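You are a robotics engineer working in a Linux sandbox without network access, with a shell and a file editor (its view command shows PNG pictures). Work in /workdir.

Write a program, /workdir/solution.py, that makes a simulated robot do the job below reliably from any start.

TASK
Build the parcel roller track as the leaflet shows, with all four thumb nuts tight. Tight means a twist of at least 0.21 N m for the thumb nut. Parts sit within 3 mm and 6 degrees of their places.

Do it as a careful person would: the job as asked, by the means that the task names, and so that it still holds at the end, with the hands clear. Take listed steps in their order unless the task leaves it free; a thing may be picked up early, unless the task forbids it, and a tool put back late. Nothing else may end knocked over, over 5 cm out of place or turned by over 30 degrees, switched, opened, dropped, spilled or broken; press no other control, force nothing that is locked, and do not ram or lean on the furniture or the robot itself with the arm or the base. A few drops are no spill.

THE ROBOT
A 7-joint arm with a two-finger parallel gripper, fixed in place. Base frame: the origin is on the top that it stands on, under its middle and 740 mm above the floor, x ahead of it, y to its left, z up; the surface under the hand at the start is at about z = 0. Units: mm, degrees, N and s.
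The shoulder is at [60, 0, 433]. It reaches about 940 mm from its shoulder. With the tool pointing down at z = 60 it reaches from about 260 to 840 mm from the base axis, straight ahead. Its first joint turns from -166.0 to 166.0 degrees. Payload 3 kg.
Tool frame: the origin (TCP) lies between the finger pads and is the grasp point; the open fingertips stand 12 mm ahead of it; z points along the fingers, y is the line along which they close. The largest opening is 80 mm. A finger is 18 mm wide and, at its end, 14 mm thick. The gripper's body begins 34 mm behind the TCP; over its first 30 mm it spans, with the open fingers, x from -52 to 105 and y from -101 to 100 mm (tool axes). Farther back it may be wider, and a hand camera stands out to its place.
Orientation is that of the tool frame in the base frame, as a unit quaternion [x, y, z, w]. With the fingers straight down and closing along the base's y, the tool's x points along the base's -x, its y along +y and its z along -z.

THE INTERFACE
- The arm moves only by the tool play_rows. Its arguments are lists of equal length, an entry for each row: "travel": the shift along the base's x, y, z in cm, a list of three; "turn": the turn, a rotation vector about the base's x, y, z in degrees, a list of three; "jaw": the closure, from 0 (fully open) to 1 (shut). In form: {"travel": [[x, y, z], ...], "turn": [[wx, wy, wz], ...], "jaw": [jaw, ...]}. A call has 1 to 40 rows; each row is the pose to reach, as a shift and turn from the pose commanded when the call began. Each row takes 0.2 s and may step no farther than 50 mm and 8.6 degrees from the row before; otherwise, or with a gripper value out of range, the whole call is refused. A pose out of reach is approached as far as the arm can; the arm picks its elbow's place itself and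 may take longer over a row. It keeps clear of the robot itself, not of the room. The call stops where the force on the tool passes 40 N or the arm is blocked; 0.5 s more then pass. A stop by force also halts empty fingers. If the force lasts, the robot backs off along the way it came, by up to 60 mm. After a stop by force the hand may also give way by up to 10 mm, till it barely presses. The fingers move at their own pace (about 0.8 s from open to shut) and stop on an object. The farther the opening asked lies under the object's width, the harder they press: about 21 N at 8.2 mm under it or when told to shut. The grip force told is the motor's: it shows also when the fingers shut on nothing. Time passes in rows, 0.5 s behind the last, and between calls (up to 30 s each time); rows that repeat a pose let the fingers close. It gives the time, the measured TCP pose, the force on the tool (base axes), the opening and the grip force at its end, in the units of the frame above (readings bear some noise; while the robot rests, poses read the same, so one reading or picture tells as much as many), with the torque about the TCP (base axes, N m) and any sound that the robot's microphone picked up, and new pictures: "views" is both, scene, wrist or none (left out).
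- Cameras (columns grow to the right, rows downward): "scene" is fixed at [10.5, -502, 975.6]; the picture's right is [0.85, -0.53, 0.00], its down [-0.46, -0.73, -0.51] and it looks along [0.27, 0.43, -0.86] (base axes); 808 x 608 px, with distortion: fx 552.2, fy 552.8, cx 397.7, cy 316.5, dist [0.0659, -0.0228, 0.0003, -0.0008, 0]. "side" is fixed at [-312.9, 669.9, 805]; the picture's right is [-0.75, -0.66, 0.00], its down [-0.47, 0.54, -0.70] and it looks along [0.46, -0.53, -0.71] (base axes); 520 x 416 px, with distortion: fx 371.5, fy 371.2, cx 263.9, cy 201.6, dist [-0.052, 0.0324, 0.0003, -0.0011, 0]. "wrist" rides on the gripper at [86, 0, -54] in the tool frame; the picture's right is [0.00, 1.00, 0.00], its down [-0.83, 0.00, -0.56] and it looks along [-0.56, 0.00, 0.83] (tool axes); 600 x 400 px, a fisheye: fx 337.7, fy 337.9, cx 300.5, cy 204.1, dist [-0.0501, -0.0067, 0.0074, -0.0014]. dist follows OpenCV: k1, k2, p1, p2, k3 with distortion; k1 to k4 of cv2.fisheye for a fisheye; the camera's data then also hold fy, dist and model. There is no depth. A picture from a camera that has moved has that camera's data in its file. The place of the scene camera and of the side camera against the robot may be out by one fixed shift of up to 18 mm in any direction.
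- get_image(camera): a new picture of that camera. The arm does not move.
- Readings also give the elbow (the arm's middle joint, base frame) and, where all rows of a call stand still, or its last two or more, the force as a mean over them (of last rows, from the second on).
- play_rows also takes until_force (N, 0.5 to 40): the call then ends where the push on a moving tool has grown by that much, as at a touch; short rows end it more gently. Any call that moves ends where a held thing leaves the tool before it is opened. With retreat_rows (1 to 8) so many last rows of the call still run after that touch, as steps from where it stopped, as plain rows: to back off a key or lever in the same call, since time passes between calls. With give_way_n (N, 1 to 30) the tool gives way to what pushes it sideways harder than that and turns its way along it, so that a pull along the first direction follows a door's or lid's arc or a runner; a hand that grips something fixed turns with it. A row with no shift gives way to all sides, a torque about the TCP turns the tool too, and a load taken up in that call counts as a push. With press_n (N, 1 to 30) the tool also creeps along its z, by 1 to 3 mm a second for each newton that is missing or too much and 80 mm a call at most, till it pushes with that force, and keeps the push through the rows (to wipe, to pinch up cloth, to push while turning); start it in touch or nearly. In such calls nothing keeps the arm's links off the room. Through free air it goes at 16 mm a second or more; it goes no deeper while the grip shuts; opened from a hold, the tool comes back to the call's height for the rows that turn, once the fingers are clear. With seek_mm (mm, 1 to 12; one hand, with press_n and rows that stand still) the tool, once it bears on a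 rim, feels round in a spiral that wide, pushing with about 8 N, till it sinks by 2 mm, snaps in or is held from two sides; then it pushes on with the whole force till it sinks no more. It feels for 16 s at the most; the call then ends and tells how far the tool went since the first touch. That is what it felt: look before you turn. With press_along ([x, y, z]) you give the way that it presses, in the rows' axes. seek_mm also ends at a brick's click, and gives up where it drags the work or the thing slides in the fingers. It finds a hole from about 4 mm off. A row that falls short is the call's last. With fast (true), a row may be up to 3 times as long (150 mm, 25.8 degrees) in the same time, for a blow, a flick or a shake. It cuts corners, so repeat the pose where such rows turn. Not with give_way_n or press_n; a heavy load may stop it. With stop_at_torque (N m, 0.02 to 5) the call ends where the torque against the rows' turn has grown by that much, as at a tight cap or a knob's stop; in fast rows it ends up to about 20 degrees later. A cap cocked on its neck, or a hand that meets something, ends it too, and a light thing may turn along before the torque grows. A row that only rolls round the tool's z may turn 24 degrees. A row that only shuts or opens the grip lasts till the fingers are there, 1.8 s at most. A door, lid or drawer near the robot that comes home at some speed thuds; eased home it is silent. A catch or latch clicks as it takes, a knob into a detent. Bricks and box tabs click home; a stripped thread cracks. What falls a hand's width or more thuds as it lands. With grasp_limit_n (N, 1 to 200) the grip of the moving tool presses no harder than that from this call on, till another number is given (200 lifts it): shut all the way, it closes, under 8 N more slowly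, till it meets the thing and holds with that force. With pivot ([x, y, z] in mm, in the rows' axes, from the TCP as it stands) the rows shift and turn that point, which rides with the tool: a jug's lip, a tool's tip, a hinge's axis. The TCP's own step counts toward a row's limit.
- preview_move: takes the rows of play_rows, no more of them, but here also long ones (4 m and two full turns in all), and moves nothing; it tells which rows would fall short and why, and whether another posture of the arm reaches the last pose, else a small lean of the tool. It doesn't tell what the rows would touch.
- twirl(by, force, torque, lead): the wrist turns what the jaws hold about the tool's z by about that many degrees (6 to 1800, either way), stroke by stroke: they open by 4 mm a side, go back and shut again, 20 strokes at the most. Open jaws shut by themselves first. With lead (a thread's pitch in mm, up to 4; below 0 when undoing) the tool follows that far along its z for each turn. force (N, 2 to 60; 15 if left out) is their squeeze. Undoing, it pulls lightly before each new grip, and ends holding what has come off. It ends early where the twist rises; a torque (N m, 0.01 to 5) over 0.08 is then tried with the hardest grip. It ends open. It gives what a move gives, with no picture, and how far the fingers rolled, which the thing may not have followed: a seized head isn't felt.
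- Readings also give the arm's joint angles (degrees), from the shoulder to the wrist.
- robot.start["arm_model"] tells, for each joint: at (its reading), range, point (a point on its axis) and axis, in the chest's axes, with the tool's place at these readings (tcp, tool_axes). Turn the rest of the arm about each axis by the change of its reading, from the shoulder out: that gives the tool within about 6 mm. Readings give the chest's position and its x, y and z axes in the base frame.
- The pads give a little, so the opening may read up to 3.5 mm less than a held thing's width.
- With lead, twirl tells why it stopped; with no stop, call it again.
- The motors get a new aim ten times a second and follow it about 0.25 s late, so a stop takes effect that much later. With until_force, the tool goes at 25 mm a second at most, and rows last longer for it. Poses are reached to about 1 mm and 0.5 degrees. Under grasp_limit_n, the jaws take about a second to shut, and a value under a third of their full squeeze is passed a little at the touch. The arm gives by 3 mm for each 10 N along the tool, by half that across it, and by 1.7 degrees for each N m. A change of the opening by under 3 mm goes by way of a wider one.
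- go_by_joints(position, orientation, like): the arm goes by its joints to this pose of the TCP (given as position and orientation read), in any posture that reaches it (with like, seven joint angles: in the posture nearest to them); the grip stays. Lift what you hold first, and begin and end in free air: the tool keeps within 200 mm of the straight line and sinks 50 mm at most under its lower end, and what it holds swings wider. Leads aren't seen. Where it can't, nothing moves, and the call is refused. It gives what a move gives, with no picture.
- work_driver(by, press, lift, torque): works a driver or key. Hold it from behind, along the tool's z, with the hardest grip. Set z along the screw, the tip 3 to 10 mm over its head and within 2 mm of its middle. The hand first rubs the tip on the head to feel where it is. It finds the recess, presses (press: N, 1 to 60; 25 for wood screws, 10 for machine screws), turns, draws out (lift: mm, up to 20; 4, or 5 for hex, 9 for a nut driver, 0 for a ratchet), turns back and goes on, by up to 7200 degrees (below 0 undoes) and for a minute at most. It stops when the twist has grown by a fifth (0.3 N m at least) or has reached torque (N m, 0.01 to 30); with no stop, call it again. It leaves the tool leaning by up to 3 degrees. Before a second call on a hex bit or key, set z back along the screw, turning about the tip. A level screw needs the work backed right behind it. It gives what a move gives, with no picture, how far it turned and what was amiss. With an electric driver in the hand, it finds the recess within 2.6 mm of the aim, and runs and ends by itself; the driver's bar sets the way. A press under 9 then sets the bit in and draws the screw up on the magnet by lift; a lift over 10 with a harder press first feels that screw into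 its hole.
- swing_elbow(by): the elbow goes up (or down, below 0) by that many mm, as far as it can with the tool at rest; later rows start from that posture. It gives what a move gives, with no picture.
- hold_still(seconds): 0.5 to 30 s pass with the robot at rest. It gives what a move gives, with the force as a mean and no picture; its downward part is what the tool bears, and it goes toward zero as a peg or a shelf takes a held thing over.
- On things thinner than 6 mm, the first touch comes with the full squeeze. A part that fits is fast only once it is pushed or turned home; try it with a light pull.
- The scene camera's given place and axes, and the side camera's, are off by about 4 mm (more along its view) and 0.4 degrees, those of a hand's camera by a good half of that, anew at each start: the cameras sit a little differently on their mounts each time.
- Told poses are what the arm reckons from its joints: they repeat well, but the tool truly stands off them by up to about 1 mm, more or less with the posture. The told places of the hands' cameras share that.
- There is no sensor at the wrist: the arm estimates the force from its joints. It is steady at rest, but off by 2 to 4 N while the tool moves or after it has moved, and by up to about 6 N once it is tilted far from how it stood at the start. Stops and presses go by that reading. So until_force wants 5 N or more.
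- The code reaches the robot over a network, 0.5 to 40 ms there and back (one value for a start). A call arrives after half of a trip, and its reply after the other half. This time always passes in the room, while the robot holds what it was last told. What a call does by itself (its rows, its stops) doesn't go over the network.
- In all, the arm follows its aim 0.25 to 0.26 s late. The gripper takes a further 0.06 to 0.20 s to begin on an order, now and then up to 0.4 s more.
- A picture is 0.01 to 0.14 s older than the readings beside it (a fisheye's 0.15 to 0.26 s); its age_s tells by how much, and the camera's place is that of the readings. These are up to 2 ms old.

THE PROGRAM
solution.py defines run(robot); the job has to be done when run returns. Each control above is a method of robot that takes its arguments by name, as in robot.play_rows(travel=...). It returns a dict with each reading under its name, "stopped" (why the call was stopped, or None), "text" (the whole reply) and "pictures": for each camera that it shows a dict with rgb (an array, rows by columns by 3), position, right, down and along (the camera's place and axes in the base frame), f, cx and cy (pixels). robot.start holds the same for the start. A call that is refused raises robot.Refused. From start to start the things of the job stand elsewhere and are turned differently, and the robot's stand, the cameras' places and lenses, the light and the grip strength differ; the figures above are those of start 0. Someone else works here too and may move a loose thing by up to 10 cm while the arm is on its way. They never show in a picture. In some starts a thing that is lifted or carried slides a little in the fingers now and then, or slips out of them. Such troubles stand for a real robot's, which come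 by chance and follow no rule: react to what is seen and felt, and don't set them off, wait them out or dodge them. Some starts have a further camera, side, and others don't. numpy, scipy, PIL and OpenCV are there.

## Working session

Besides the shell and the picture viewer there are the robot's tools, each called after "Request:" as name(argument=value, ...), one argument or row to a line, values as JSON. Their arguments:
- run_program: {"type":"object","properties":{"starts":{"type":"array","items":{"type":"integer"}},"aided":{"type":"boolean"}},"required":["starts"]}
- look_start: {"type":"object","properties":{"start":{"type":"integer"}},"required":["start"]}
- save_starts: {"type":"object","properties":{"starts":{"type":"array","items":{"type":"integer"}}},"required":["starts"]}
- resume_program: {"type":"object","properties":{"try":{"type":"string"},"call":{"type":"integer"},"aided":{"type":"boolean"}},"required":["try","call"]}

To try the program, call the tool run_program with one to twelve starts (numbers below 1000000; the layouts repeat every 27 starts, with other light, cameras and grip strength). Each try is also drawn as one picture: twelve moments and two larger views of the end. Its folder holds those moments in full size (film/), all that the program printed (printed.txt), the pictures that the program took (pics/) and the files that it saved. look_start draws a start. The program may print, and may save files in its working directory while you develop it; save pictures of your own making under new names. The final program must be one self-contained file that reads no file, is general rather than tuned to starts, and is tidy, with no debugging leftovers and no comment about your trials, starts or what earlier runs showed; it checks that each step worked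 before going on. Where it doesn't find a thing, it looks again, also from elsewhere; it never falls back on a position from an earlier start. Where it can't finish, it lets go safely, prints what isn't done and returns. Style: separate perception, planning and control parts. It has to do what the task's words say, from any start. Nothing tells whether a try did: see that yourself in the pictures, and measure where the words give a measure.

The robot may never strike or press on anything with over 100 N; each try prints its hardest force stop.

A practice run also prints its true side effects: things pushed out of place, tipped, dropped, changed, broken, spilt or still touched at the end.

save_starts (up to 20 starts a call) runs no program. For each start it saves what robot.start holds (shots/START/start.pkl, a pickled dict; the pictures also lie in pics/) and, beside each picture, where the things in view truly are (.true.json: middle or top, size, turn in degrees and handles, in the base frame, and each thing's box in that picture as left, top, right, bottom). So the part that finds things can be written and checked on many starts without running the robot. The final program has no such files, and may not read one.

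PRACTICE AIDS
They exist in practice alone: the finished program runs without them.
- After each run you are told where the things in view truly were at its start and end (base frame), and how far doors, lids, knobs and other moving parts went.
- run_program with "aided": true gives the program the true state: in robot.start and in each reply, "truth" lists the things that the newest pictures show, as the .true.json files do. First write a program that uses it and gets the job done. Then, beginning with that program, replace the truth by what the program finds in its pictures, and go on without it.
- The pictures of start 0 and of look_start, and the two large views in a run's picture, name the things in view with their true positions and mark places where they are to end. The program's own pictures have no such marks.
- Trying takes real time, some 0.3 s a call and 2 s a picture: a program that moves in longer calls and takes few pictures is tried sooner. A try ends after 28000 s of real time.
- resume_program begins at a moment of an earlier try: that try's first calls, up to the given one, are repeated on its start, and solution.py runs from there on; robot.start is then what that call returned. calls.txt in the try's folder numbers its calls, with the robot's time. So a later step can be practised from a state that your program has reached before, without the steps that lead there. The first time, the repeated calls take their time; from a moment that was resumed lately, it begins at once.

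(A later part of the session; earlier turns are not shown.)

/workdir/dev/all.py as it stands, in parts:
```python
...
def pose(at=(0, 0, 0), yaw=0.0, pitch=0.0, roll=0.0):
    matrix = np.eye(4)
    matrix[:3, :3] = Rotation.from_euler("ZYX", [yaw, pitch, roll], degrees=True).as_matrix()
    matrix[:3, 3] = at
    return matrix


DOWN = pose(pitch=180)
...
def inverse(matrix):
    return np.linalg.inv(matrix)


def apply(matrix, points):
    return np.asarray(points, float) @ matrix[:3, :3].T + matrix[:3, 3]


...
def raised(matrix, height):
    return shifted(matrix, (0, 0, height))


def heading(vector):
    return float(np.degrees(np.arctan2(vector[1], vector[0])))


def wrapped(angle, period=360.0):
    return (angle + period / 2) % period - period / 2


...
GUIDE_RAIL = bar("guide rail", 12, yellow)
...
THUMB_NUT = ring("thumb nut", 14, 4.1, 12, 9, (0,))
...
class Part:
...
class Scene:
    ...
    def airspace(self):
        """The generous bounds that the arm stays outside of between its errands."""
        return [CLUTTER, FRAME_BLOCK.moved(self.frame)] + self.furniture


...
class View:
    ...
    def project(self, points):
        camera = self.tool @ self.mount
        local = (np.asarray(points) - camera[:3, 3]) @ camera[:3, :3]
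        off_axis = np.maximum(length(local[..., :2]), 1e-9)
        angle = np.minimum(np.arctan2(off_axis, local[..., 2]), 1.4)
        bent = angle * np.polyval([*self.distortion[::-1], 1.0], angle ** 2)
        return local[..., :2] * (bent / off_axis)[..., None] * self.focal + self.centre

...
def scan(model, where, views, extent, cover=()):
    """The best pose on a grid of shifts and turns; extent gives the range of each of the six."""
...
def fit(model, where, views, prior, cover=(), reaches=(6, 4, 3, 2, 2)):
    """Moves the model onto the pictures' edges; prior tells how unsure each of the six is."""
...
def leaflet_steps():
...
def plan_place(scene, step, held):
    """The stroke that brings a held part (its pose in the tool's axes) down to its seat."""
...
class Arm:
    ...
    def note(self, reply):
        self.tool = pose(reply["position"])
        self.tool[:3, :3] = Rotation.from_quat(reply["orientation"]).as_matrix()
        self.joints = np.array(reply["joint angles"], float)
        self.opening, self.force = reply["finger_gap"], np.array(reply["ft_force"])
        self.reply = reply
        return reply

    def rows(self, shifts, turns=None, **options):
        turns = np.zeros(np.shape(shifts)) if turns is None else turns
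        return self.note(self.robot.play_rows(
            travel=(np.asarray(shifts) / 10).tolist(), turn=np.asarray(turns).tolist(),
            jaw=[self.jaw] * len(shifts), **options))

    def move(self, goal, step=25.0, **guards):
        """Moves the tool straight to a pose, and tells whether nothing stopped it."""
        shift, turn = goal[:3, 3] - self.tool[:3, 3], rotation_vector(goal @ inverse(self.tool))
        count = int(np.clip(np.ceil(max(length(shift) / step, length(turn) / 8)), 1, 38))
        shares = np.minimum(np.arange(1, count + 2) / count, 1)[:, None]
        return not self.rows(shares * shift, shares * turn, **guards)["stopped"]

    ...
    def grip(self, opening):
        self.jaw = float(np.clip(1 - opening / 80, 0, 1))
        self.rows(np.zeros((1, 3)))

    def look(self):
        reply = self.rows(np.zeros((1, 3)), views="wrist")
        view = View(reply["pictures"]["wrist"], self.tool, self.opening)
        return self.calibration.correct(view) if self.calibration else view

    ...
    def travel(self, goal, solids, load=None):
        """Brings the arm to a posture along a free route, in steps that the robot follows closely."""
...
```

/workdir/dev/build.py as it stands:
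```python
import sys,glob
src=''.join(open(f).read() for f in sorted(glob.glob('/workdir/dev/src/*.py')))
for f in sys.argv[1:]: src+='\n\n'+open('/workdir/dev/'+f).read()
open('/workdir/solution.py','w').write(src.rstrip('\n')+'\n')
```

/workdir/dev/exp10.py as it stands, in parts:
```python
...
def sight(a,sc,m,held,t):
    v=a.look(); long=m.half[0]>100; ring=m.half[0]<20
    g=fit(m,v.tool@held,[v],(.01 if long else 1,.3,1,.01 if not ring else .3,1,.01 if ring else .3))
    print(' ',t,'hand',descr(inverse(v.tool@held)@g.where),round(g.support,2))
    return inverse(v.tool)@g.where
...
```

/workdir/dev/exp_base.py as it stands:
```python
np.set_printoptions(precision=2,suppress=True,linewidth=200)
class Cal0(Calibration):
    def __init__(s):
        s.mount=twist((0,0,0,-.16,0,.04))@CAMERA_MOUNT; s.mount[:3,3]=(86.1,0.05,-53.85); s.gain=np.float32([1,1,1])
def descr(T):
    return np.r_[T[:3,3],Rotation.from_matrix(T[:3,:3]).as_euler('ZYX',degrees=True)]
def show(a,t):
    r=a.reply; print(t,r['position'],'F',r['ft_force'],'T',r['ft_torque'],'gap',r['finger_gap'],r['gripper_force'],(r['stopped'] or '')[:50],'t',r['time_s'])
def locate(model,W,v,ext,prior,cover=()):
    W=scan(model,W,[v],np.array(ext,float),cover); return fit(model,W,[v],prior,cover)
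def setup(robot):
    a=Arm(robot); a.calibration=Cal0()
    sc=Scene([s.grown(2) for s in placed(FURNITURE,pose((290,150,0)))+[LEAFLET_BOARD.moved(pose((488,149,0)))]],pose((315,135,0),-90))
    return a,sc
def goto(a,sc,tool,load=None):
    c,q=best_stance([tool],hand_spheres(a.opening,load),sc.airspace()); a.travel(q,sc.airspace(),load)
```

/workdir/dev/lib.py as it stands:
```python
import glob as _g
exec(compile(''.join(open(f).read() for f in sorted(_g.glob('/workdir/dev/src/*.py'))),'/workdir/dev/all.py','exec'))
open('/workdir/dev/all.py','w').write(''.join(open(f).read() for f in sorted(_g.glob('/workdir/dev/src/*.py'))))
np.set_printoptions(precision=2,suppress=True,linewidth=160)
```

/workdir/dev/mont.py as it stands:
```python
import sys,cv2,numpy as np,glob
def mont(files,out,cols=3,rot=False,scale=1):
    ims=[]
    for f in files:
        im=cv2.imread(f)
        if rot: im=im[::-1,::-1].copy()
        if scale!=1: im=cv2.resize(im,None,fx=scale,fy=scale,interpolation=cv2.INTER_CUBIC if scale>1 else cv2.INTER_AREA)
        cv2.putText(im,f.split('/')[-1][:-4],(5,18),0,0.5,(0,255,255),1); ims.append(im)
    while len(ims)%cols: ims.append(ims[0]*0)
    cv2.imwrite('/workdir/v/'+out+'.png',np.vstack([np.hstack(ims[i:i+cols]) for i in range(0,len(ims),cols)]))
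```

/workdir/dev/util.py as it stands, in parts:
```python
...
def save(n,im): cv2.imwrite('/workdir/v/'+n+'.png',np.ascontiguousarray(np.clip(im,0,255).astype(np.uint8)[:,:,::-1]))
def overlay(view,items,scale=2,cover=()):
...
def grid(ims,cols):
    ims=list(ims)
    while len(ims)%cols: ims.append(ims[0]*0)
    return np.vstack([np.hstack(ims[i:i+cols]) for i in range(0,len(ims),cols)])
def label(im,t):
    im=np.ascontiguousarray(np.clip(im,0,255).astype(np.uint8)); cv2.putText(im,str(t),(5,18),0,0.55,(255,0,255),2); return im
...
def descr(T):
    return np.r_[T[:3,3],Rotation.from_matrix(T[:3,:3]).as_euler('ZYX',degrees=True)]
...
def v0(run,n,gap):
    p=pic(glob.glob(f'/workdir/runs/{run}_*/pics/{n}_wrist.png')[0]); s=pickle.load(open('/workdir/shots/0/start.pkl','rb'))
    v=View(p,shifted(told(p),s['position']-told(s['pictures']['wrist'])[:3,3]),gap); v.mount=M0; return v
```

View /workdir/runs/024_start0/film.png

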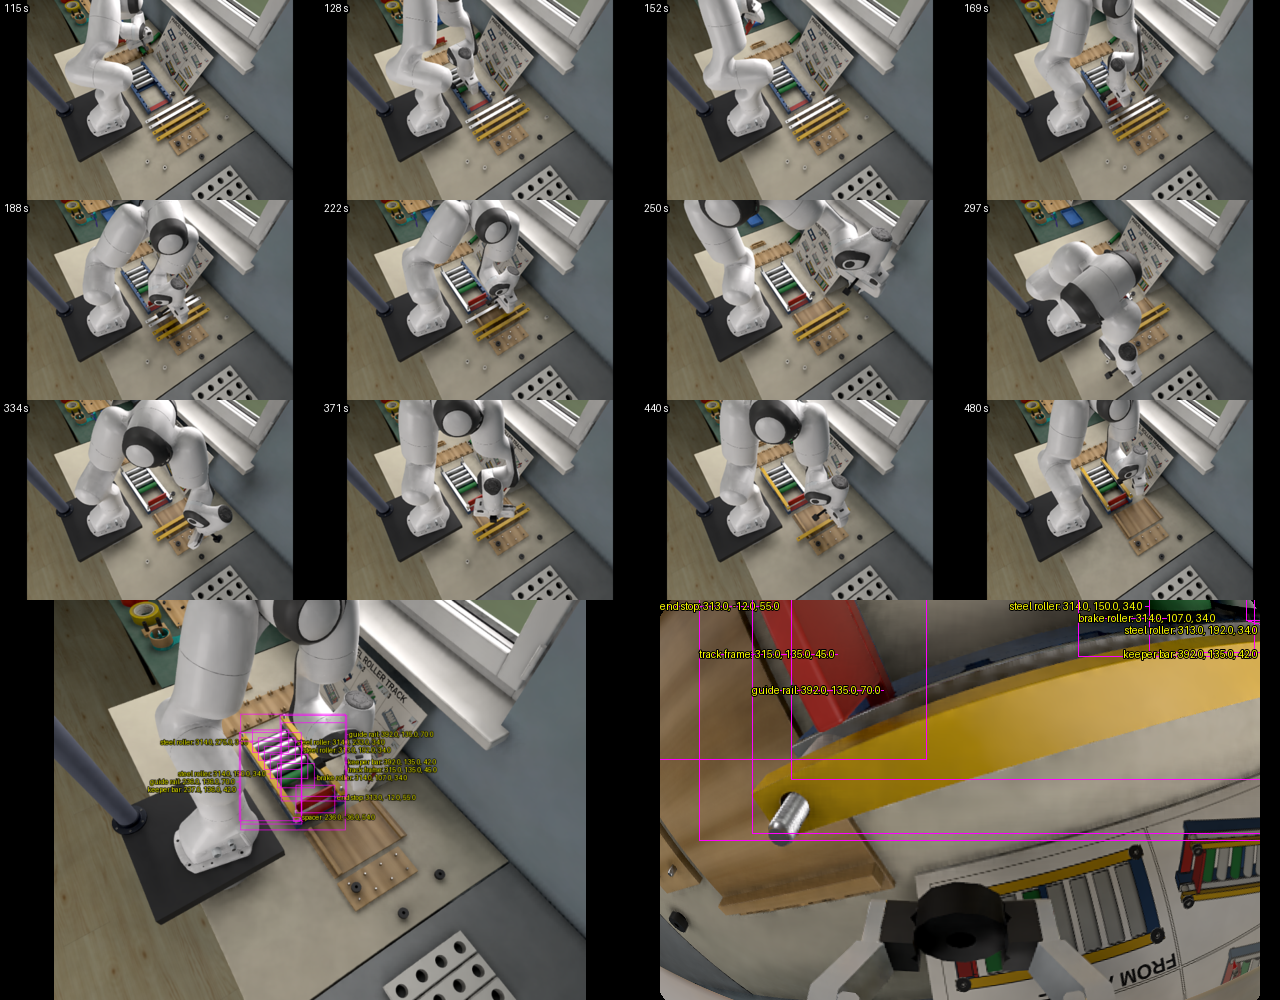

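```bash
cd /workdir/dev
cat > exp11.py <<'E'
def tr(a):
    v=a.look(); print('   truth',[(t['name'],t['centre'],t.get('yaw')) for t in a.reply.get('truth',[]) if 'nut' in t['name']])
def run(robot):
    a,sc=setup(robot); sc.frame=pose((314.4,135.0,0),-90.08); steps=leaflet_steps(); sc.built=[Part(s.kind,s.seat) for s in steps[:16]]
    st=steps[17]; held=inverse(pose((0,0,9))@DOWN); m=st.kind
    e=plan_place(sc,st,held); a.travel(e.joints,sc.airspace(),Part(m,held)); print('  place',round(e.cost,1),e.joints.round(),e.drop)
    held=sight(a,sc,m,held,'hover'); at=lambda h: raised(sc.frame@e.seat,h)@inverse(held)
    a.move(at(st.entry+2)); show(a,'entry'); tr(a)
    a.rows(np.zeros((2,3)),press_n=6,seek_mm=4); show(a,'seek'); print(a.reply['stopped']); tr(a)
    for k in range(3):
        r=a.note(robot.twirl(by=360,lead=1.25,torque=0.3)); show(a,'twirl'); print(r['text'] if k==0 else r['stopped'],a.joints, {k:v for k,v in r.items() if k not in('text','pictures','truth')} if k==0 else ''); tr(a)
E
python3 build.py exp_base.py exp10.py exp11.py
```

```text
(no output)
```

Request:
resume_program(
  try="024_start0",
  call=322,
  aided=true,
)

```text
start 0: the program ran to its end; ended at 573 s after 13 calls; force stops 0; side effects: track nut is still touched; picture: runs/025_start0/film.png
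truly, at the start (base frame, mm): track frame middle [315.0, 135.0, 45.0], turned -90.0 degrees; steel roller middle [93.0, 267.0, 15.0], turned 166.0 degrees; steel roller middle [260.0, 450.0, 23.0], turned 0.0 degrees; steel roller middle [65.0, 454.0, 15.0], turned -20.0 degrees; steel roller middle [360.0, 450.0, 23.0], turned 0.0 degrees; brake roller middle [460.0, 450.0, 23.0], turned 0.0 degrees; steel roller middle [410.0, 450.0, 23.0], turned 0.0 degrees; brake roller middle [606.0, 499.0, 15.0], turned 113.0 degrees; end stop middle [335.0, 590.0, 33.0], turned -90.0 degrees; keeper bar middle [370.0, -92.0, 20.0], turned 0.0 degrees; guide rail middle [370.0, -176.0, 24.0], turned 0.0 degrees; keeper bar middle [370.0, -134.0, 20.0], turned 0.0 degrees; guide rail middle [370.0, -218.0, 24.0], turned 0.0 degrees; spacer middle [612.0, -312.0, 10.0], turned 106.0 degrees; spacer middle [144.0, -360.0, 10.0], turned -75.0 degrees; spacer middle [347.0, -298.0, 18.0], turned 135.0 degrees
truly, at the end (base frame, mm): track frame middle [315.0, 135.0, 45.0], turned -90.0 degrees; steel roller middle [93.0, 267.0, 15.0], turned 166.0 degrees; steel roller middle [314.0, 275.0, 34.0], turned -90.0 degrees; steel roller middle [314.0, 150.0, 34.0], turned 90.0 degrees; steel roller middle [314.0, 233.0, 34.0], turned -90.0 degrees; brake roller middle [314.0, 107.0, 34.0], turned -90.0 degrees; steel roller middle [313.0, 192.0, 34.0], turned -90.0 degrees; brake roller middle [606.0, 499.0, 15.0], turned 113.0 degrees; end stop middle [313.0, -12.0, 55.0], turned -90.0 degrees; keeper bar middle [392.0, 135.0, 42.0], turned 90.0 degrees; guide rail middle [237.0, 136.0, 70.0], turned -90.0 degrees; keeper bar middle [237.0, 136.0, 42.0], turned -90.0 degrees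; guide rail middle [392.0, 135.0, 70.0], turned 90.0 degrees; spacer middle [237.0, 308.0, 54.0], turned -8.0 degrees; spacer middle [392.0, 307.0, 54.0], turned -119.0 degrees; spacer middle [236.0, -37.0, 54.0], turned -126.0 degrees
  place 0.2 [ 42.  23.   0. 144.  -0.  13. -47.] 0
  hover hand [ 1.5   0.06  0.9  -0.   -0.46  0.03] 0.68
entry [393.0, 305.5, 105.6] F [-0.3, -0.7, 0.4] T [-0.02, 0.11, 0.01] gap 25.7 20.6  t 488.8
   truth []
seek [392.9, 308.9, 98.7] F [0.8, 1.1, 2.8] T [-0.22, 0.15, 0.01] gap 25.4 21.0 stopped in row 2: it sank and bears again, or is h t 495.3
stopped in row 2: it sank and bears again, or is held from two sides; the commanded pose is now the measured one
   truth []
twirl [393.1, 306.8, 97.0] F [0.0, 0.0, -0.3] T [0.04, -0.06, 0.06] gap 40.6 0.0  t 515.2
time_s: 515.2
position: [393.1, 306.8, 97.0]
orientation: [0.706, 0.708, -0.002, -0.002]
ft_force: [0.0, 0.0, -0.3]
mean force: [-0.1, 0.08, -0.31]
ft_torque: [0.04, -0.06, 0.06]
finger_gap: 40.6
gripper_force: 0.0
joint angles: [71.1, 31.9, -20.5, 139.1, 45.5, 15.3, 98.8]
elbow: [162.9, 211.1, 660.1]
chest position: [-0.1, 0.0, 433.1]
chest axes: [[1.0, 0.0, 0.0], [0.0, 1.0, 0.0], [0.0, 0.0, 1.0]]
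fingers rolled: 360.0
strokes: 3 [ 71.1  31.9 -20.5 139.1  45.5  15.3  98.8] {'stopped': None, 'time_s': 515.2, 'position': [393.1, 306.8, 97.0], 'orientation': [0.706, 0.708, -0.002, -0.002], 'ft_force': [0.0, 0.0, -0.3], 'mean force': [-0.1, 0.08, -0.31], 'ft_torque': [0.04, -0.06, 0.06], 'finger_gap': 40.6, 'gripper_force': 0.0, 'joint angles': [71.1, 31.9, -20.5, 139.1, 45.5, 15.3, 98.8], 'elbow': [162.9, 211.1, 660.1], 'chest position': [-0.1, 0.0, 433.1], 'chest axes': [[1.0, 0.0, 0.0], [0.0, 1.0, 0.0], [0.0, 0.0, 1.0]], 'fingers rolled': 360.0, 'strokes': 3}
   truth []
twirl [393.2, 306.3, 95.8] F [0.1, -0.1, 1.1] T [-0.01, 0.06, -0.01] gap 40.6 0.1  t 543.5
None [ 67.5  31.5 -17.4 139.5  42.8  13.7 100.6] 
   truth []
twirl [392.9, 306.2, 95.0] F [0.3, 0.5, 1.5] T [-0.09, 0.09, 0.05] gap 40.6 0.0  t 572.0
None [ 65.5  31.2 -15.6 139.8  41.1  12.7 101.6] 
   truth []
```

```bash
cd /workdir/dev; ls /workdir/runs/025_start0/pics; cat /workdir/runs/025_start0/calls.txt | tail -14; python3 - <<'E'
from mont import *
fs=sorted(glob.glob('/workdir/runs/025_start0/pics/*wrist.png'))[-6:]
mont(fs,'a',3)
E
```

```text
372_wrist.json
372_wrist.png
374_wrist.json
374_wrist.png
377_wrist.json
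377_wrist.png
379_wrist.json
379_wrist.png
382_wrist.json
382_wrist.png
384_wrist.json
384_wrist.png
322 484.0 s play_rows
323 485.0 s go_by_joints
324 487.2 s go_by_joints
325 487.9 s play_rows
326 488.8 s play_rows
327 489.6 s play_rows
328 495.3 s play_rows
329 496.1 s play_rows
330 515.2 s twirl
331 516.3 s play_rows
332 543.5 s twirl
333 544.6 s play_rows
334 572.0 s twirl
335 573.1 s play_rows
```

View /workdir/v/a.png

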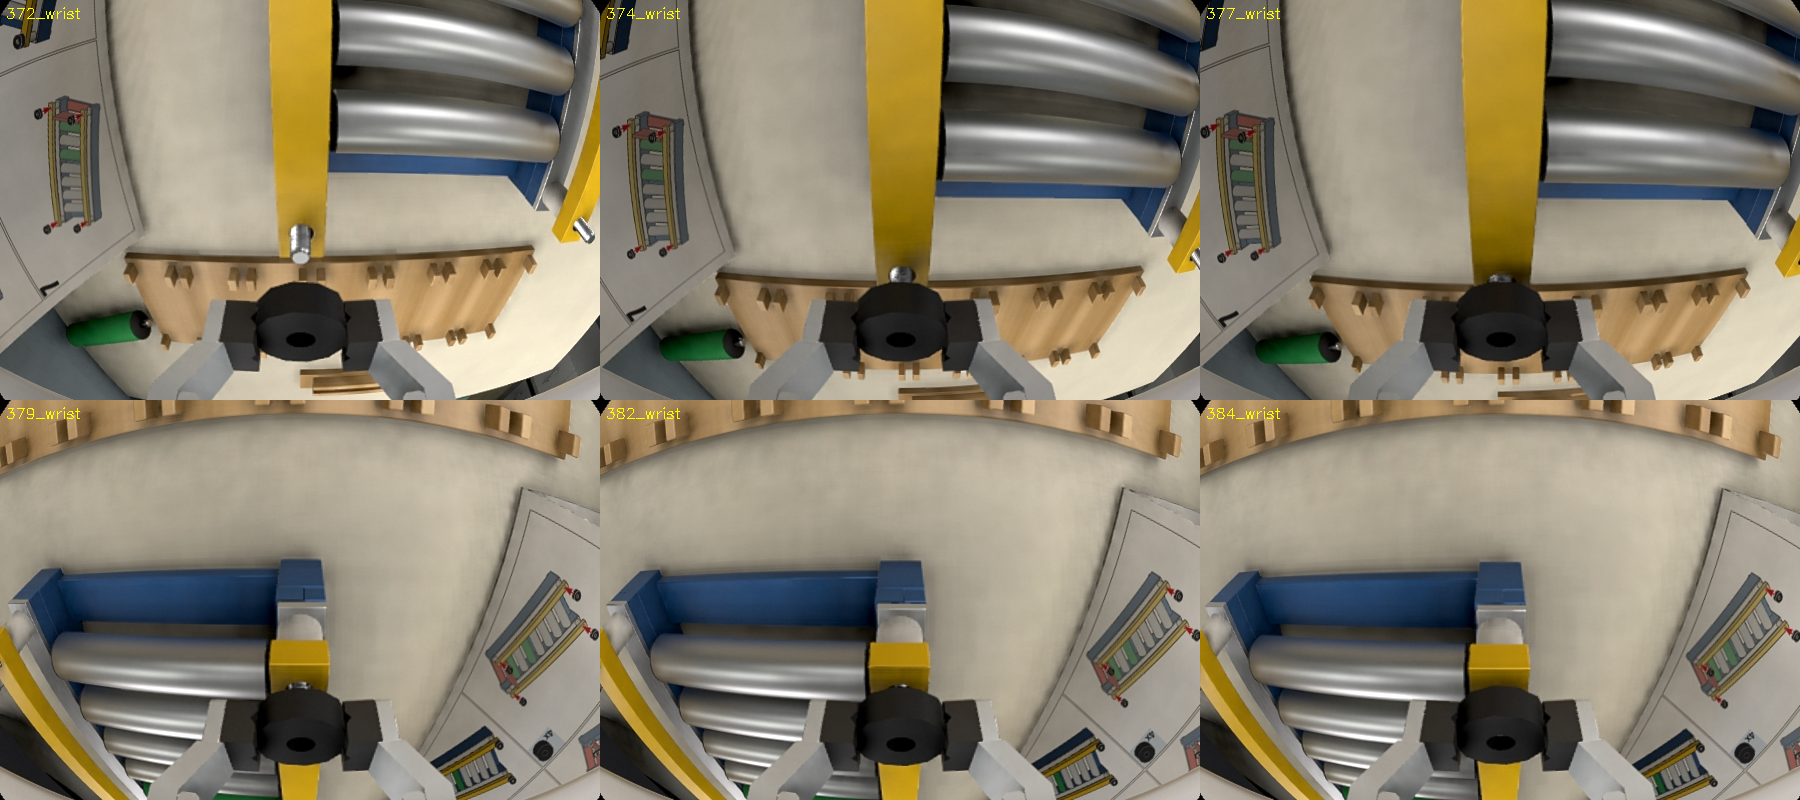

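```bash
cd /workdir/dev; python3 - <<'E'
from util import *
ims=[]
for n,g in ((377,25.4),(379,40),(382,40),(384,40)):
    v=v0('025',n,g); W=pose((392.6,306.8,88))
    v.cover=v.cover[1::2]
    W=scan(THUMB_NUT,W,[v],np.array([1,1,4,0,0,0.])); f=fit(THUMB_NUT,W,[v],(.5,.5,3,0,0,0)); print(descr(f.where),f.support,v.tool[:3,3])
    ims.append(overlay(v,[(THUMB_NUT,f.where)],4)[1050:1550,900:1500])
save('a',grid(ims,4))
E
cat > exp12.py <<'E'
def run(robot):
    a,sc=setup(robot)
    for k in range(3):
        r=a.note(robot.twirl(by=1800,lead=1.25,torque=0.3)); show(a,'twirl'); print(r['stopped'],a.joints, {k:v for k,v in r.items() if k in('fingers rolled','strokes')},r['text'][-300:]); a.look()
        if r['stopped']: break
    r=a.note(robot.twirl(by=90,lead=1.25,torque=0.3)); show(a,'twirl'); print(r['stopped'],r['text'][-200:]); a.look()
    a.move(raised(a.tool,60)); a.look()
E
python3 build.py exp_base.py exp10.py exp12.py
```

```text
[392.4  308.33  92.08   0.    -0.    -0.  ] 0.5182408977972042 [392.61 309.22  98.89]
[393.32 305.84  90.8   -0.     0.     0.  ] 0.49642184175172616 [393.   307.29  97.24]
[393.13 305.89  89.55  -0.     0.     0.  ] 0.5284921912293513 [392.97 306.56  95.53]
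[393.26 305.46  88.06   0.     0.     0.  ] 0.5155099580848314 [393.   306.8   94.96]
```

Request:
resume_program(
  try="025_start0",
  call=335,
)

```text
start 0: the program ran to its end; ended at 694 s after 8 calls; force stops 0; side effects: none; picture: runs/026_start0/film.png
truly, at the start (base frame, mm): track frame middle [315.0, 135.0, 45.0], turned -90.0 degrees; steel roller middle [93.0, 267.0, 15.0], turned 166.0 degrees; steel roller middle [260.0, 450.0, 23.0], turned 0.0 degrees; steel roller middle [65.0, 454.0, 15.0], turned -20.0 degrees; steel roller middle [360.0, 450.0, 23.0], turned 0.0 degrees; brake roller middle [460.0, 450.0, 23.0], turned 0.0 degrees; steel roller middle [410.0, 450.0, 23.0], turned 0.0 degrees; brake roller middle [606.0, 499.0, 15.0], turned 113.0 degrees; end stop middle [335.0, 590.0, 33.0], turned -90.0 degrees; keeper bar middle [370.0, -92.0, 20.0], turned 0.0 degrees; guide rail middle [370.0, -176.0, 24.0], turned 0.0 degrees; keeper bar middle [370.0, -134.0, 20.0], turned 0.0 degrees; guide rail middle [370.0, -218.0, 24.0], turned 0.0 degrees; spacer middle [612.0, -312.0, 10.0], turned 106.0 degrees; spacer middle [144.0, -360.0, 10.0], turned -75.0 degrees; spacer middle [347.0, -298.0, 18.0], turned 135.0 degrees
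truly, at the end (base frame, mm): track frame middle [313.0, 136.0, 45.0], turned -90.0 degrees; steel roller middle [93.0, 267.0, 15.0], turned 166.0 degrees; steel roller middle [313.0, 276.0, 34.0], turned -90.0 degrees; steel roller middle [312.0, 150.0, 34.0], turned 90.0 degrees; steel roller middle [313.0, 234.0, 34.0], turned -90.0 degrees; brake roller middle [313.0, 108.0, 34.0], turned -90.0 degrees; steel roller middle [313.0, 192.0, 34.0], turned -90.0 degrees; brake roller middle [606.0, 499.0, 15.0], turned 113.0 degrees; end stop middle [313.0, -11.0, 55.0], turned -90.0 degrees; keeper bar middle [391.0, 136.0, 42.0], turned 90.0 degrees; guide rail middle [236.0, 136.0, 70.0], turned -90.0 degrees; keeper bar middle [235.0, 136.0, 42.0], turned -90.0 degrees; guide rail middle [391.0, 136.0, 70.0], turned 90.0 degrees; spacer middle [235.0, 307.0, 54.0], turned -8.0 degrees; spacer middle [390.0, 308.0, 54.0], turned -119.0 degrees; spacer middle [236.0, -36.0, 54.0], turned -126.0 degrees
twirl [393.1, 307.1, 91.0] F [-0.1, 0.0, 0.2] T [0.05, 0.14, -0.11] gap 39.8 0.0  t 633.1
None [ 65.7  32.  -15.3 139.4  44.2  11.9 109.9] {'fingers rolled': 910.0, 'strokes': 6} 0.02, -0.14]
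ft_torque: [0.05, 0.14, -0.11]
finger_gap: 39.8
gripper_force: 0.0
joint angles: [65.7, 32.0, -15.3, 139.4, 44.2, 11.9, 109.9]
elbow: [177.0, 205.2, 658.9]
chest position: [-0.1, 0.0, 433.1]
chest axes: [[1.0, 0.0, 0.0], [0.0, 1.0, 0.0], [0.0, 0.0, 1.0]]
fingers rolled: 910.0
strokes: 6
twirl [393.3, 306.6, 91.6] F [0.7, 0.6, 0.6] T [-0.03, 0.17, -0.13] gap 40.6 0.1 the twist at the wrist rose to the torque asked fo t 681.4
the twist at the wrist rose to the torque asked for [ 42.8  29.7  -0.2 142.3  -1.1   7.6  22.7] {'fingers rolled': 415.0, 'strokes': 5} .6
gripper_force: 0.1
joint angles: [42.8, 29.7, -0.2, 142.3, -1.1, 7.6, 22.7]
elbow: [227.9, 154.9, 666.9]
chest position: [-0.1, 0.0, 433.1]
chest axes: [[1.0, 0.0, 0.0], [0.0, 1.0, 0.0], [0.0, 0.0, 1.0]]
fingers rolled: 415.0
strokes: 5
stopped: the twist at the wrist rose to the torque asked for
twirl [392.5, 306.6, 92.2] F [0.9, -0.8, 1.0] T [0.26, 0.17, 0.08] gap 39.8 0.1  t 691.2
None 7, 30.9, -11.6, 140.6, 33.4, 10.4, 86.7]
elbow: [187.9, 193.8, 663.1]
chest position: [-0.1, 0.0, 433.1]
chest axes: [[1.0, 0.0, 0.0], [0.0, 1.0, 0.0], [0.0, 0.0, 1.0]]
fingers rolled: 90.0
strokes: 2
```

View /workdir/v/a.png

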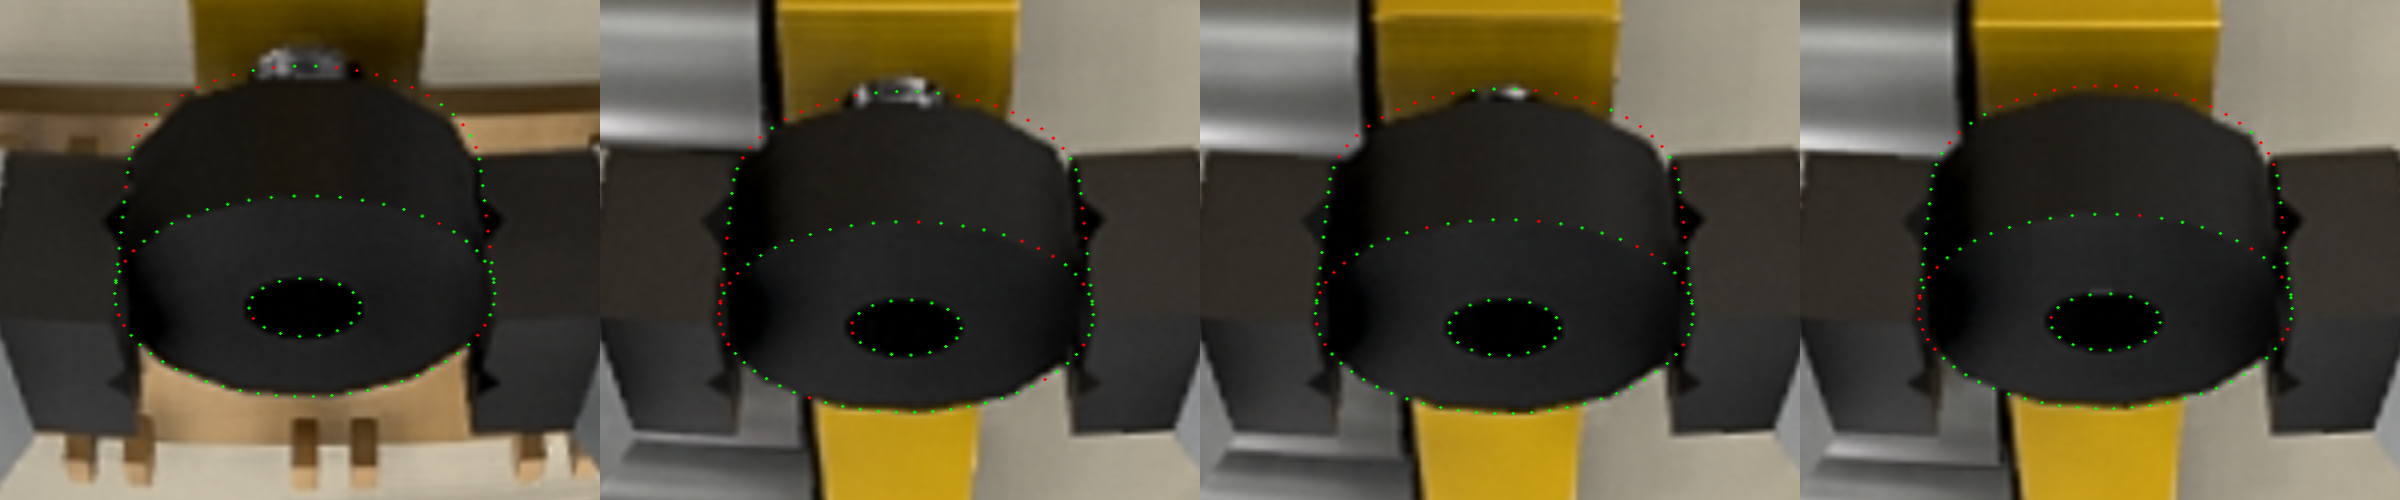

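```bash
cd /workdir/dev; tail -9 /workdir/runs/026_start0/calls.txt; cat > exp13.py <<'E'
def run(robot):
    a,sc=setup(robot); show(a,'start'); print(a.joints); y0=heading(a.tool[:3,0])
    def roll(d,n,t):
        out=[]
        for k in range(n):
            a.rows(np.zeros((3,3)),[(0,0,-d)]*3); out.append((round(float(wrapped(y0-heading(a.tool[:3,0]))),1),a.reply['ft_torque'][2]))
            if 'sound' in a.reply['text']: print(a.reply['text'])
        print(t,out,a.force,a.opening,a.reply['gripper_force'])
    roll(-3,4,'free back'); roll(3,4,'free fwd')
    a.grip(0); show(a,'grip'); roll(2,22,'fwd'); roll(-2,6,'back'); a.grip(40); a.look()
E
python3 build.py exp_base.py exp10.py exp13.py
```

```text
335 573.1 s play_rows
336 633.1 s twirl
337 634.0 s play_rows
338 681.4 s twirl
339 682.5 s play_rows
340 691.2 s twirl
341 692.3 s play_rows
342 693.7 s play_rows
343 694.4 s play_rows
```

Request:
resume_program(
  try="026_start0",
  call=339,
)

```text
start 0: the program ran to its end; ended at 725 s after 39 calls; force stops 0; side effects: none; picture: runs/027_start0/film.png
truly, at the start (base frame, mm): track frame middle [315.0, 135.0, 45.0], turned -90.0 degrees; steel roller middle [93.0, 267.0, 15.0], turned 166.0 degrees; steel roller middle [260.0, 450.0, 23.0], turned 0.0 degrees; steel roller middle [65.0, 454.0, 15.0], turned -20.0 degrees; steel roller middle [360.0, 450.0, 23.0], turned 0.0 degrees; brake roller middle [460.0, 450.0, 23.0], turned 0.0 degrees; steel roller middle [410.0, 450.0, 23.0], turned 0.0 degrees; brake roller middle [606.0, 499.0, 15.0], turned 113.0 degrees; end stop middle [335.0, 590.0, 33.0], turned -90.0 degrees; keeper bar middle [370.0, -92.0, 20.0], turned 0.0 degrees; guide rail middle [370.0, -176.0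, 24.0], turned 0.0 degrees; keeper bar middle [370.0, -134.0, 20.0], turned 0.0 degrees; guide rail middle [370.0, -218.0, 24.0], turned 0.0 degrees; spacer middle [612.0, -312.0, 10.0], turned 106.0 degrees; spacer middle [144.0, -360.0, 10.0], turned -75.0 degrees; spacer middle [347.0, -298.0, 18.0], turned 135.0 degrees
truly, at the end (base frame, mm): track frame middle [315.0, 135.0, 45.0], turned -90.0 degrees; steel roller middle [93.0, 267.0, 15.0], turned 166.0 degrees; steel roller middle [314.0, 275.0, 34.0], turned -90.0 degrees; steel roller middle [314.0, 150.0, 34.0], turned 90.0 degrees; steel roller middle [314.0, 233.0, 34.0], turned -90.0 degrees; brake roller middle [314.0, 107.0, 34.0], turned -90.0 degrees; steel roller middle [314.0, 192.0, 34.0], turned -90.0 degrees; brake roller middle [606.0, 499.0, 15.0], turned 113.0 degrees; end stop middle [313.0, -12.0, 55.0], turned -90.0 degrees; keeper bar middle [393.0, 135.0, 42.0], turned 90.0 degrees; guide rail middle [237.0, 136.0, 70.0], turned -90.0 degrees; keeper bar middle [237.0, 136.0, 42.0], turned -90.0 degrees; guide rail middle [392.0, 135.0, 70.0], turned 90.0 degrees; spacer middle [237.0, 308.0, 54.0], turned -8.0 degrees; spacer middle [393.0, 307.0, 54.0], turned -119.0 degrees; spacer middle [236.0, -36.0, 54.0], turned -126.0 degrees
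start [393.2, 306.7, 91.7] F [0.5, 1.5, 0.8] T [-0.24, 0.11, -0.04] gap 25.4 20.2  t 682.5
[ 42.7  29.7  -0.2 142.3  -1.1   7.6  22.6]
free back [(-2.8, -0.22), (-6.0, -0.29), (-8.9, -0.14), (-12.0, -0.15)] [ 1.  -2.6  0. ] 25.4 20.8
free fwd [(-9.4, 0.19), (-6.6, 0.16), (-3.5, 0.27), (-0.6, 0.24)] [ 0.3 -0.6  0.5] 25.4 21.3
grip [393.3, 306.8, 91.7] F [-0.1, -0.9, 0.6] T [0.39, 0.07, 0.15] gap 25.4 21.3  t 692.2
fwd [(1.4, 0.3), (3.1, 0.23), (5.5, 0.17), (7.4, 0.23), (9.7, 0.15), (11.6, 0.12), (13.4, 0.21), (15.2, 0.07), (17.7, 0.15), (19.6, 0.25), (21.7, 0.16), (23.5, 0.23), (25.7, 0.15), (27.7, 0.05), (29.8, 0.06), (31.8, 0.01), (34.0, 0.03), (35.8, -0.05), (37.9, -0.08), (39.7, -0.13), (41.7, -0.08), (43.9, -0.15)] [ 0.2 -0.3  0.1] 26.1 20.5
back [(42.4, -0.27), (40.0, -0.19), (38.2, -0.15), (36.4, -0.25), (34.4, -0.13), (32.3, -0.13)] [0.6 0.3 0.7] 26.9 20.9
```

```bash
cd /workdir/dev; ls /workdir/runs/026_start0/pics /workdir/runs/027_start0/pics | grep png; python3 - <<'E'
from util import *
ims=[]
for r,f in [(r,f) for r in ('026','027') for f in sorted(glob.glob(f'/workdir/runs/{r}_start0/pics/*_wrist.png'))]:
    n=f.split('/')[-1][:3]
    v=v0(r,n,40); W=pose((392.6,306.8,83)); v.cover=v.cover[1::2]
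    W=scan(THUMB_NUT,W,[v],np.array([1,1,4,0,0,0.])); g=fit(THUMB_NUT,W,[v],(.5,.5,3,0,0,0)); print(n,descr(g.where),g.support,v.tool[:3,3])
    c=(v.project(g.where[:3,3])*4).astype(int); im=cv2.resize(np.clip((v.image/255)**0.6*255,0,255),None,fx=4,fy=4,interpolation=cv2.INTER_CUBIC)
    ims.append(label(im[c[1]-300:c[1]+200,c[0]-250:c[0]+250],n))
save('a',grid(ims,3))
E
```

```text
386_wrist.png
390_wrist.png
393_wrist.png
395_wrist.png
397_wrist.png
393_wrist.png
433_wrist.png
386 [393.25 306.23  82.63   0.    -0.     0.  ] 0.25623538942557933 [393.03 306.6   94.86]
390 [392.96 305.58  84.95   0.    -0.     0.  ] 0.5054054810724387 [392.93 307.28  91.08]
393 [393.77 307.64  84.54   0.     0.    -0.  ] 0.5171899924571404 [392.81 307.23  91.81]
395 [394.03 305.55  84.13   0.     0.     0.  ] 0.5121635579228996 [392.83 307.39  92.08]
397 [391.47 305.65  82.24  -0.    -0.    -0.  ] 0.6475009568085044 [392.67 307.28 143.3 ]
393 [393.87 307.59  84.68   0.     0.    -0.  ] 0.5111977592977378 [393.12 307.24  91.83]
433 [394.19 306.7   84.59   0.     0.     0.  ] 0.5391458331639548 [393.22 306.96  91.5 ]
```

View /workdir/v/a.png

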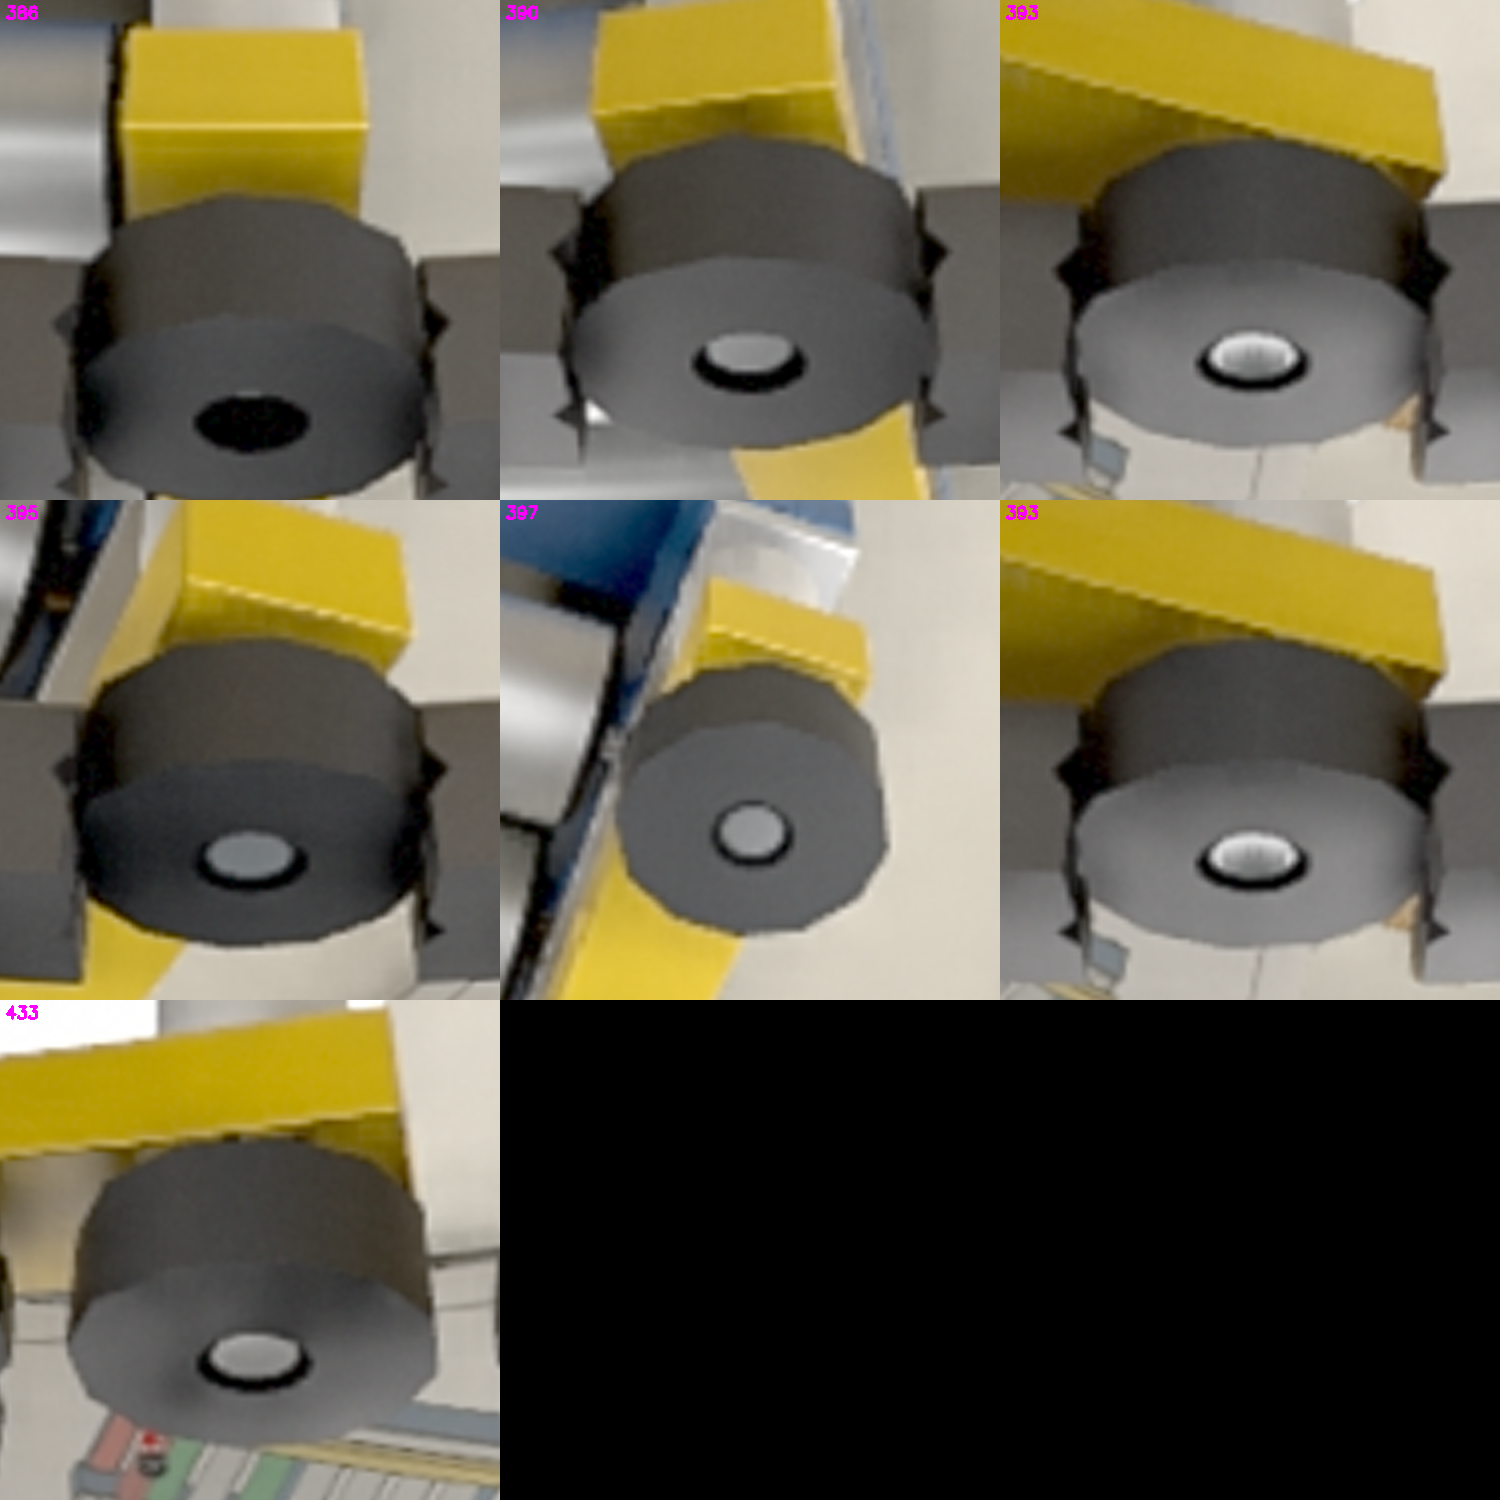

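```bash
cd /workdir/dev; cat > exp14.py <<'E'
def run(robot):
    a,sc=setup(robot); a.grip(50); a.move(raised(a.tool,70))
    for yaw,p in ((90,42),(150,45)):
        T=pose((392.6,307,118),yaw+180)@pose(pitch=-p)@DOWN; print(apply(T,(86,0,-54)))
        H=raised(T,70); goto(a,sc,H); a.move(T,until_force=10); show(a,'side'); a.look(); a.move(H)
E
python3 build.py exp_base.py exp10.py exp14.py
```

```text
(no output)
```

Request:
resume_program(
  try="026_start0",
  call=339,
)

```text
start 0: the program ran to its end; ended at 712 s after 13 calls; force stops 0; side effects: none; picture: runs/028_start0/film.png
truly, at the start (base frame, mm): track frame middle [315.0, 135.0, 45.0], turned -90.0 degrees; steel roller middle [93.0, 267.0, 15.0], turned 166.0 degrees; steel roller middle [260.0, 450.0, 23.0], turned 0.0 degrees; steel roller middle [65.0, 454.0, 15.0], turned -20.0 degrees; steel roller middle [360.0, 450.0, 23.0], turned 0.0 degrees; brake roller middle [460.0, 450.0, 23.0], turned 0.0 degrees; steel roller middle [410.0, 450.0, 23.0], turned 0.0 degrees; brake roller middle [606.0, 499.0, 15.0], turned 113.0 degrees; end stop middle [335.0, 590.0, 33.0], turned -90.0 degrees; keeper bar middle [370.0, -92.0, 20.0], turned 0.0 degrees; guide rail middle [370.0, -176.0, 24.0], turned 0.0 degrees; keeper bar middle [370.0, -134.0, 20.0], turned 0.0 degrees; guide rail middle [370.0, -218.0, 24.0], turned 0.0 degrees; spacer middle [612.0, -312.0, 10.0], turned 106.0 degrees; spacer middle [144.0, -360.0, 10.0], turned -75.0 degrees; spacer middle [347.0, -298.0, 18.0], turned 135.0 degrees
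truly, at the end (base frame, mm): track frame middle [315.0, 135.0, 45.0], turned -90.0 degrees; steel roller middle [93.0, 267.0, 15.0], turned 166.0 degrees; steel roller middle [314.0, 275.0, 34.0], turned -90.0 degrees; steel roller middle [314.0, 150.0, 34.0], turned 90.0 degrees; steel roller middle [314.0, 233.0, 34.0], turned -90.0 degrees; brake roller middle [314.0, 107.0, 34.0], turned -90.0 degrees; steel roller middle [314.0, 192.0, 34.0], turned -90.0 degrees; brake roller middle [606.0, 499.0, 15.0], turned 113.0 degrees; end stop middle [313.0, -12.0, 55.0], turned -90.0 degrees; keeper bar middle [393.0, 135.0, 42.0], turned 90.0 degrees; guide rail middle [237.0, 136.0, 70.0], turned -90.0 degrees; keeper bar middle [237.0, 136.0, 42.0], turned -90.0 degrees; guide rail middle [393.0, 135.0, 70.0], turned 90.0 degrees; spacer middle [237.0, 308.0, 54.0], turned -8.0 degrees; spacer middle [393.0, 307.0, 54.0], turned -119.0 degrees; spacer middle [236.0, -36.0, 54.0], turned -126.0 degrees
[392.6  407.04 100.58]
side [392.5, 306.8, 117.8] F [0.3, 0.4, 0.4] T [-0.05, 0.07, -0.02] gap 49.5 0.1  t 695.1
[306.87 356.5   95.37]
side [392.7, 307.3, 118.0] F [0.2, 2.6, 0.8] T [-0.06, 0.14, -0.03] gap 49.5 0.1  t 710.2
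```

```bash
cd /workdir/dev; python3 - <<'E'
from util import *
ims=[]
for r,f in [(r,f) for r in ('028',) for f in sorted(glob.glob(f'/workdir/runs/{r}_start0/pics/*_wrist.png'))[1:]]:
    n=f.split('/')[-1][:3]
    v=v0(r,n,50); W=pose((392.8,307,82)); v.image=np.clip((v.image/255)**0.6*255,0,255)
    c=(v.project(W[:3,3])*6).astype(int); im=overlay(v,[(THUMB_NUT,W),(GUIDE_RAIL,pose((392.8,135,70),90))],6)
    ims.append(label(im[c[1]-450:c[1]+300,c[0]-400:c[0]+400][::-1,::-1],n))
save('a',grid(ims,2))
E
```

```text
(no output)
```

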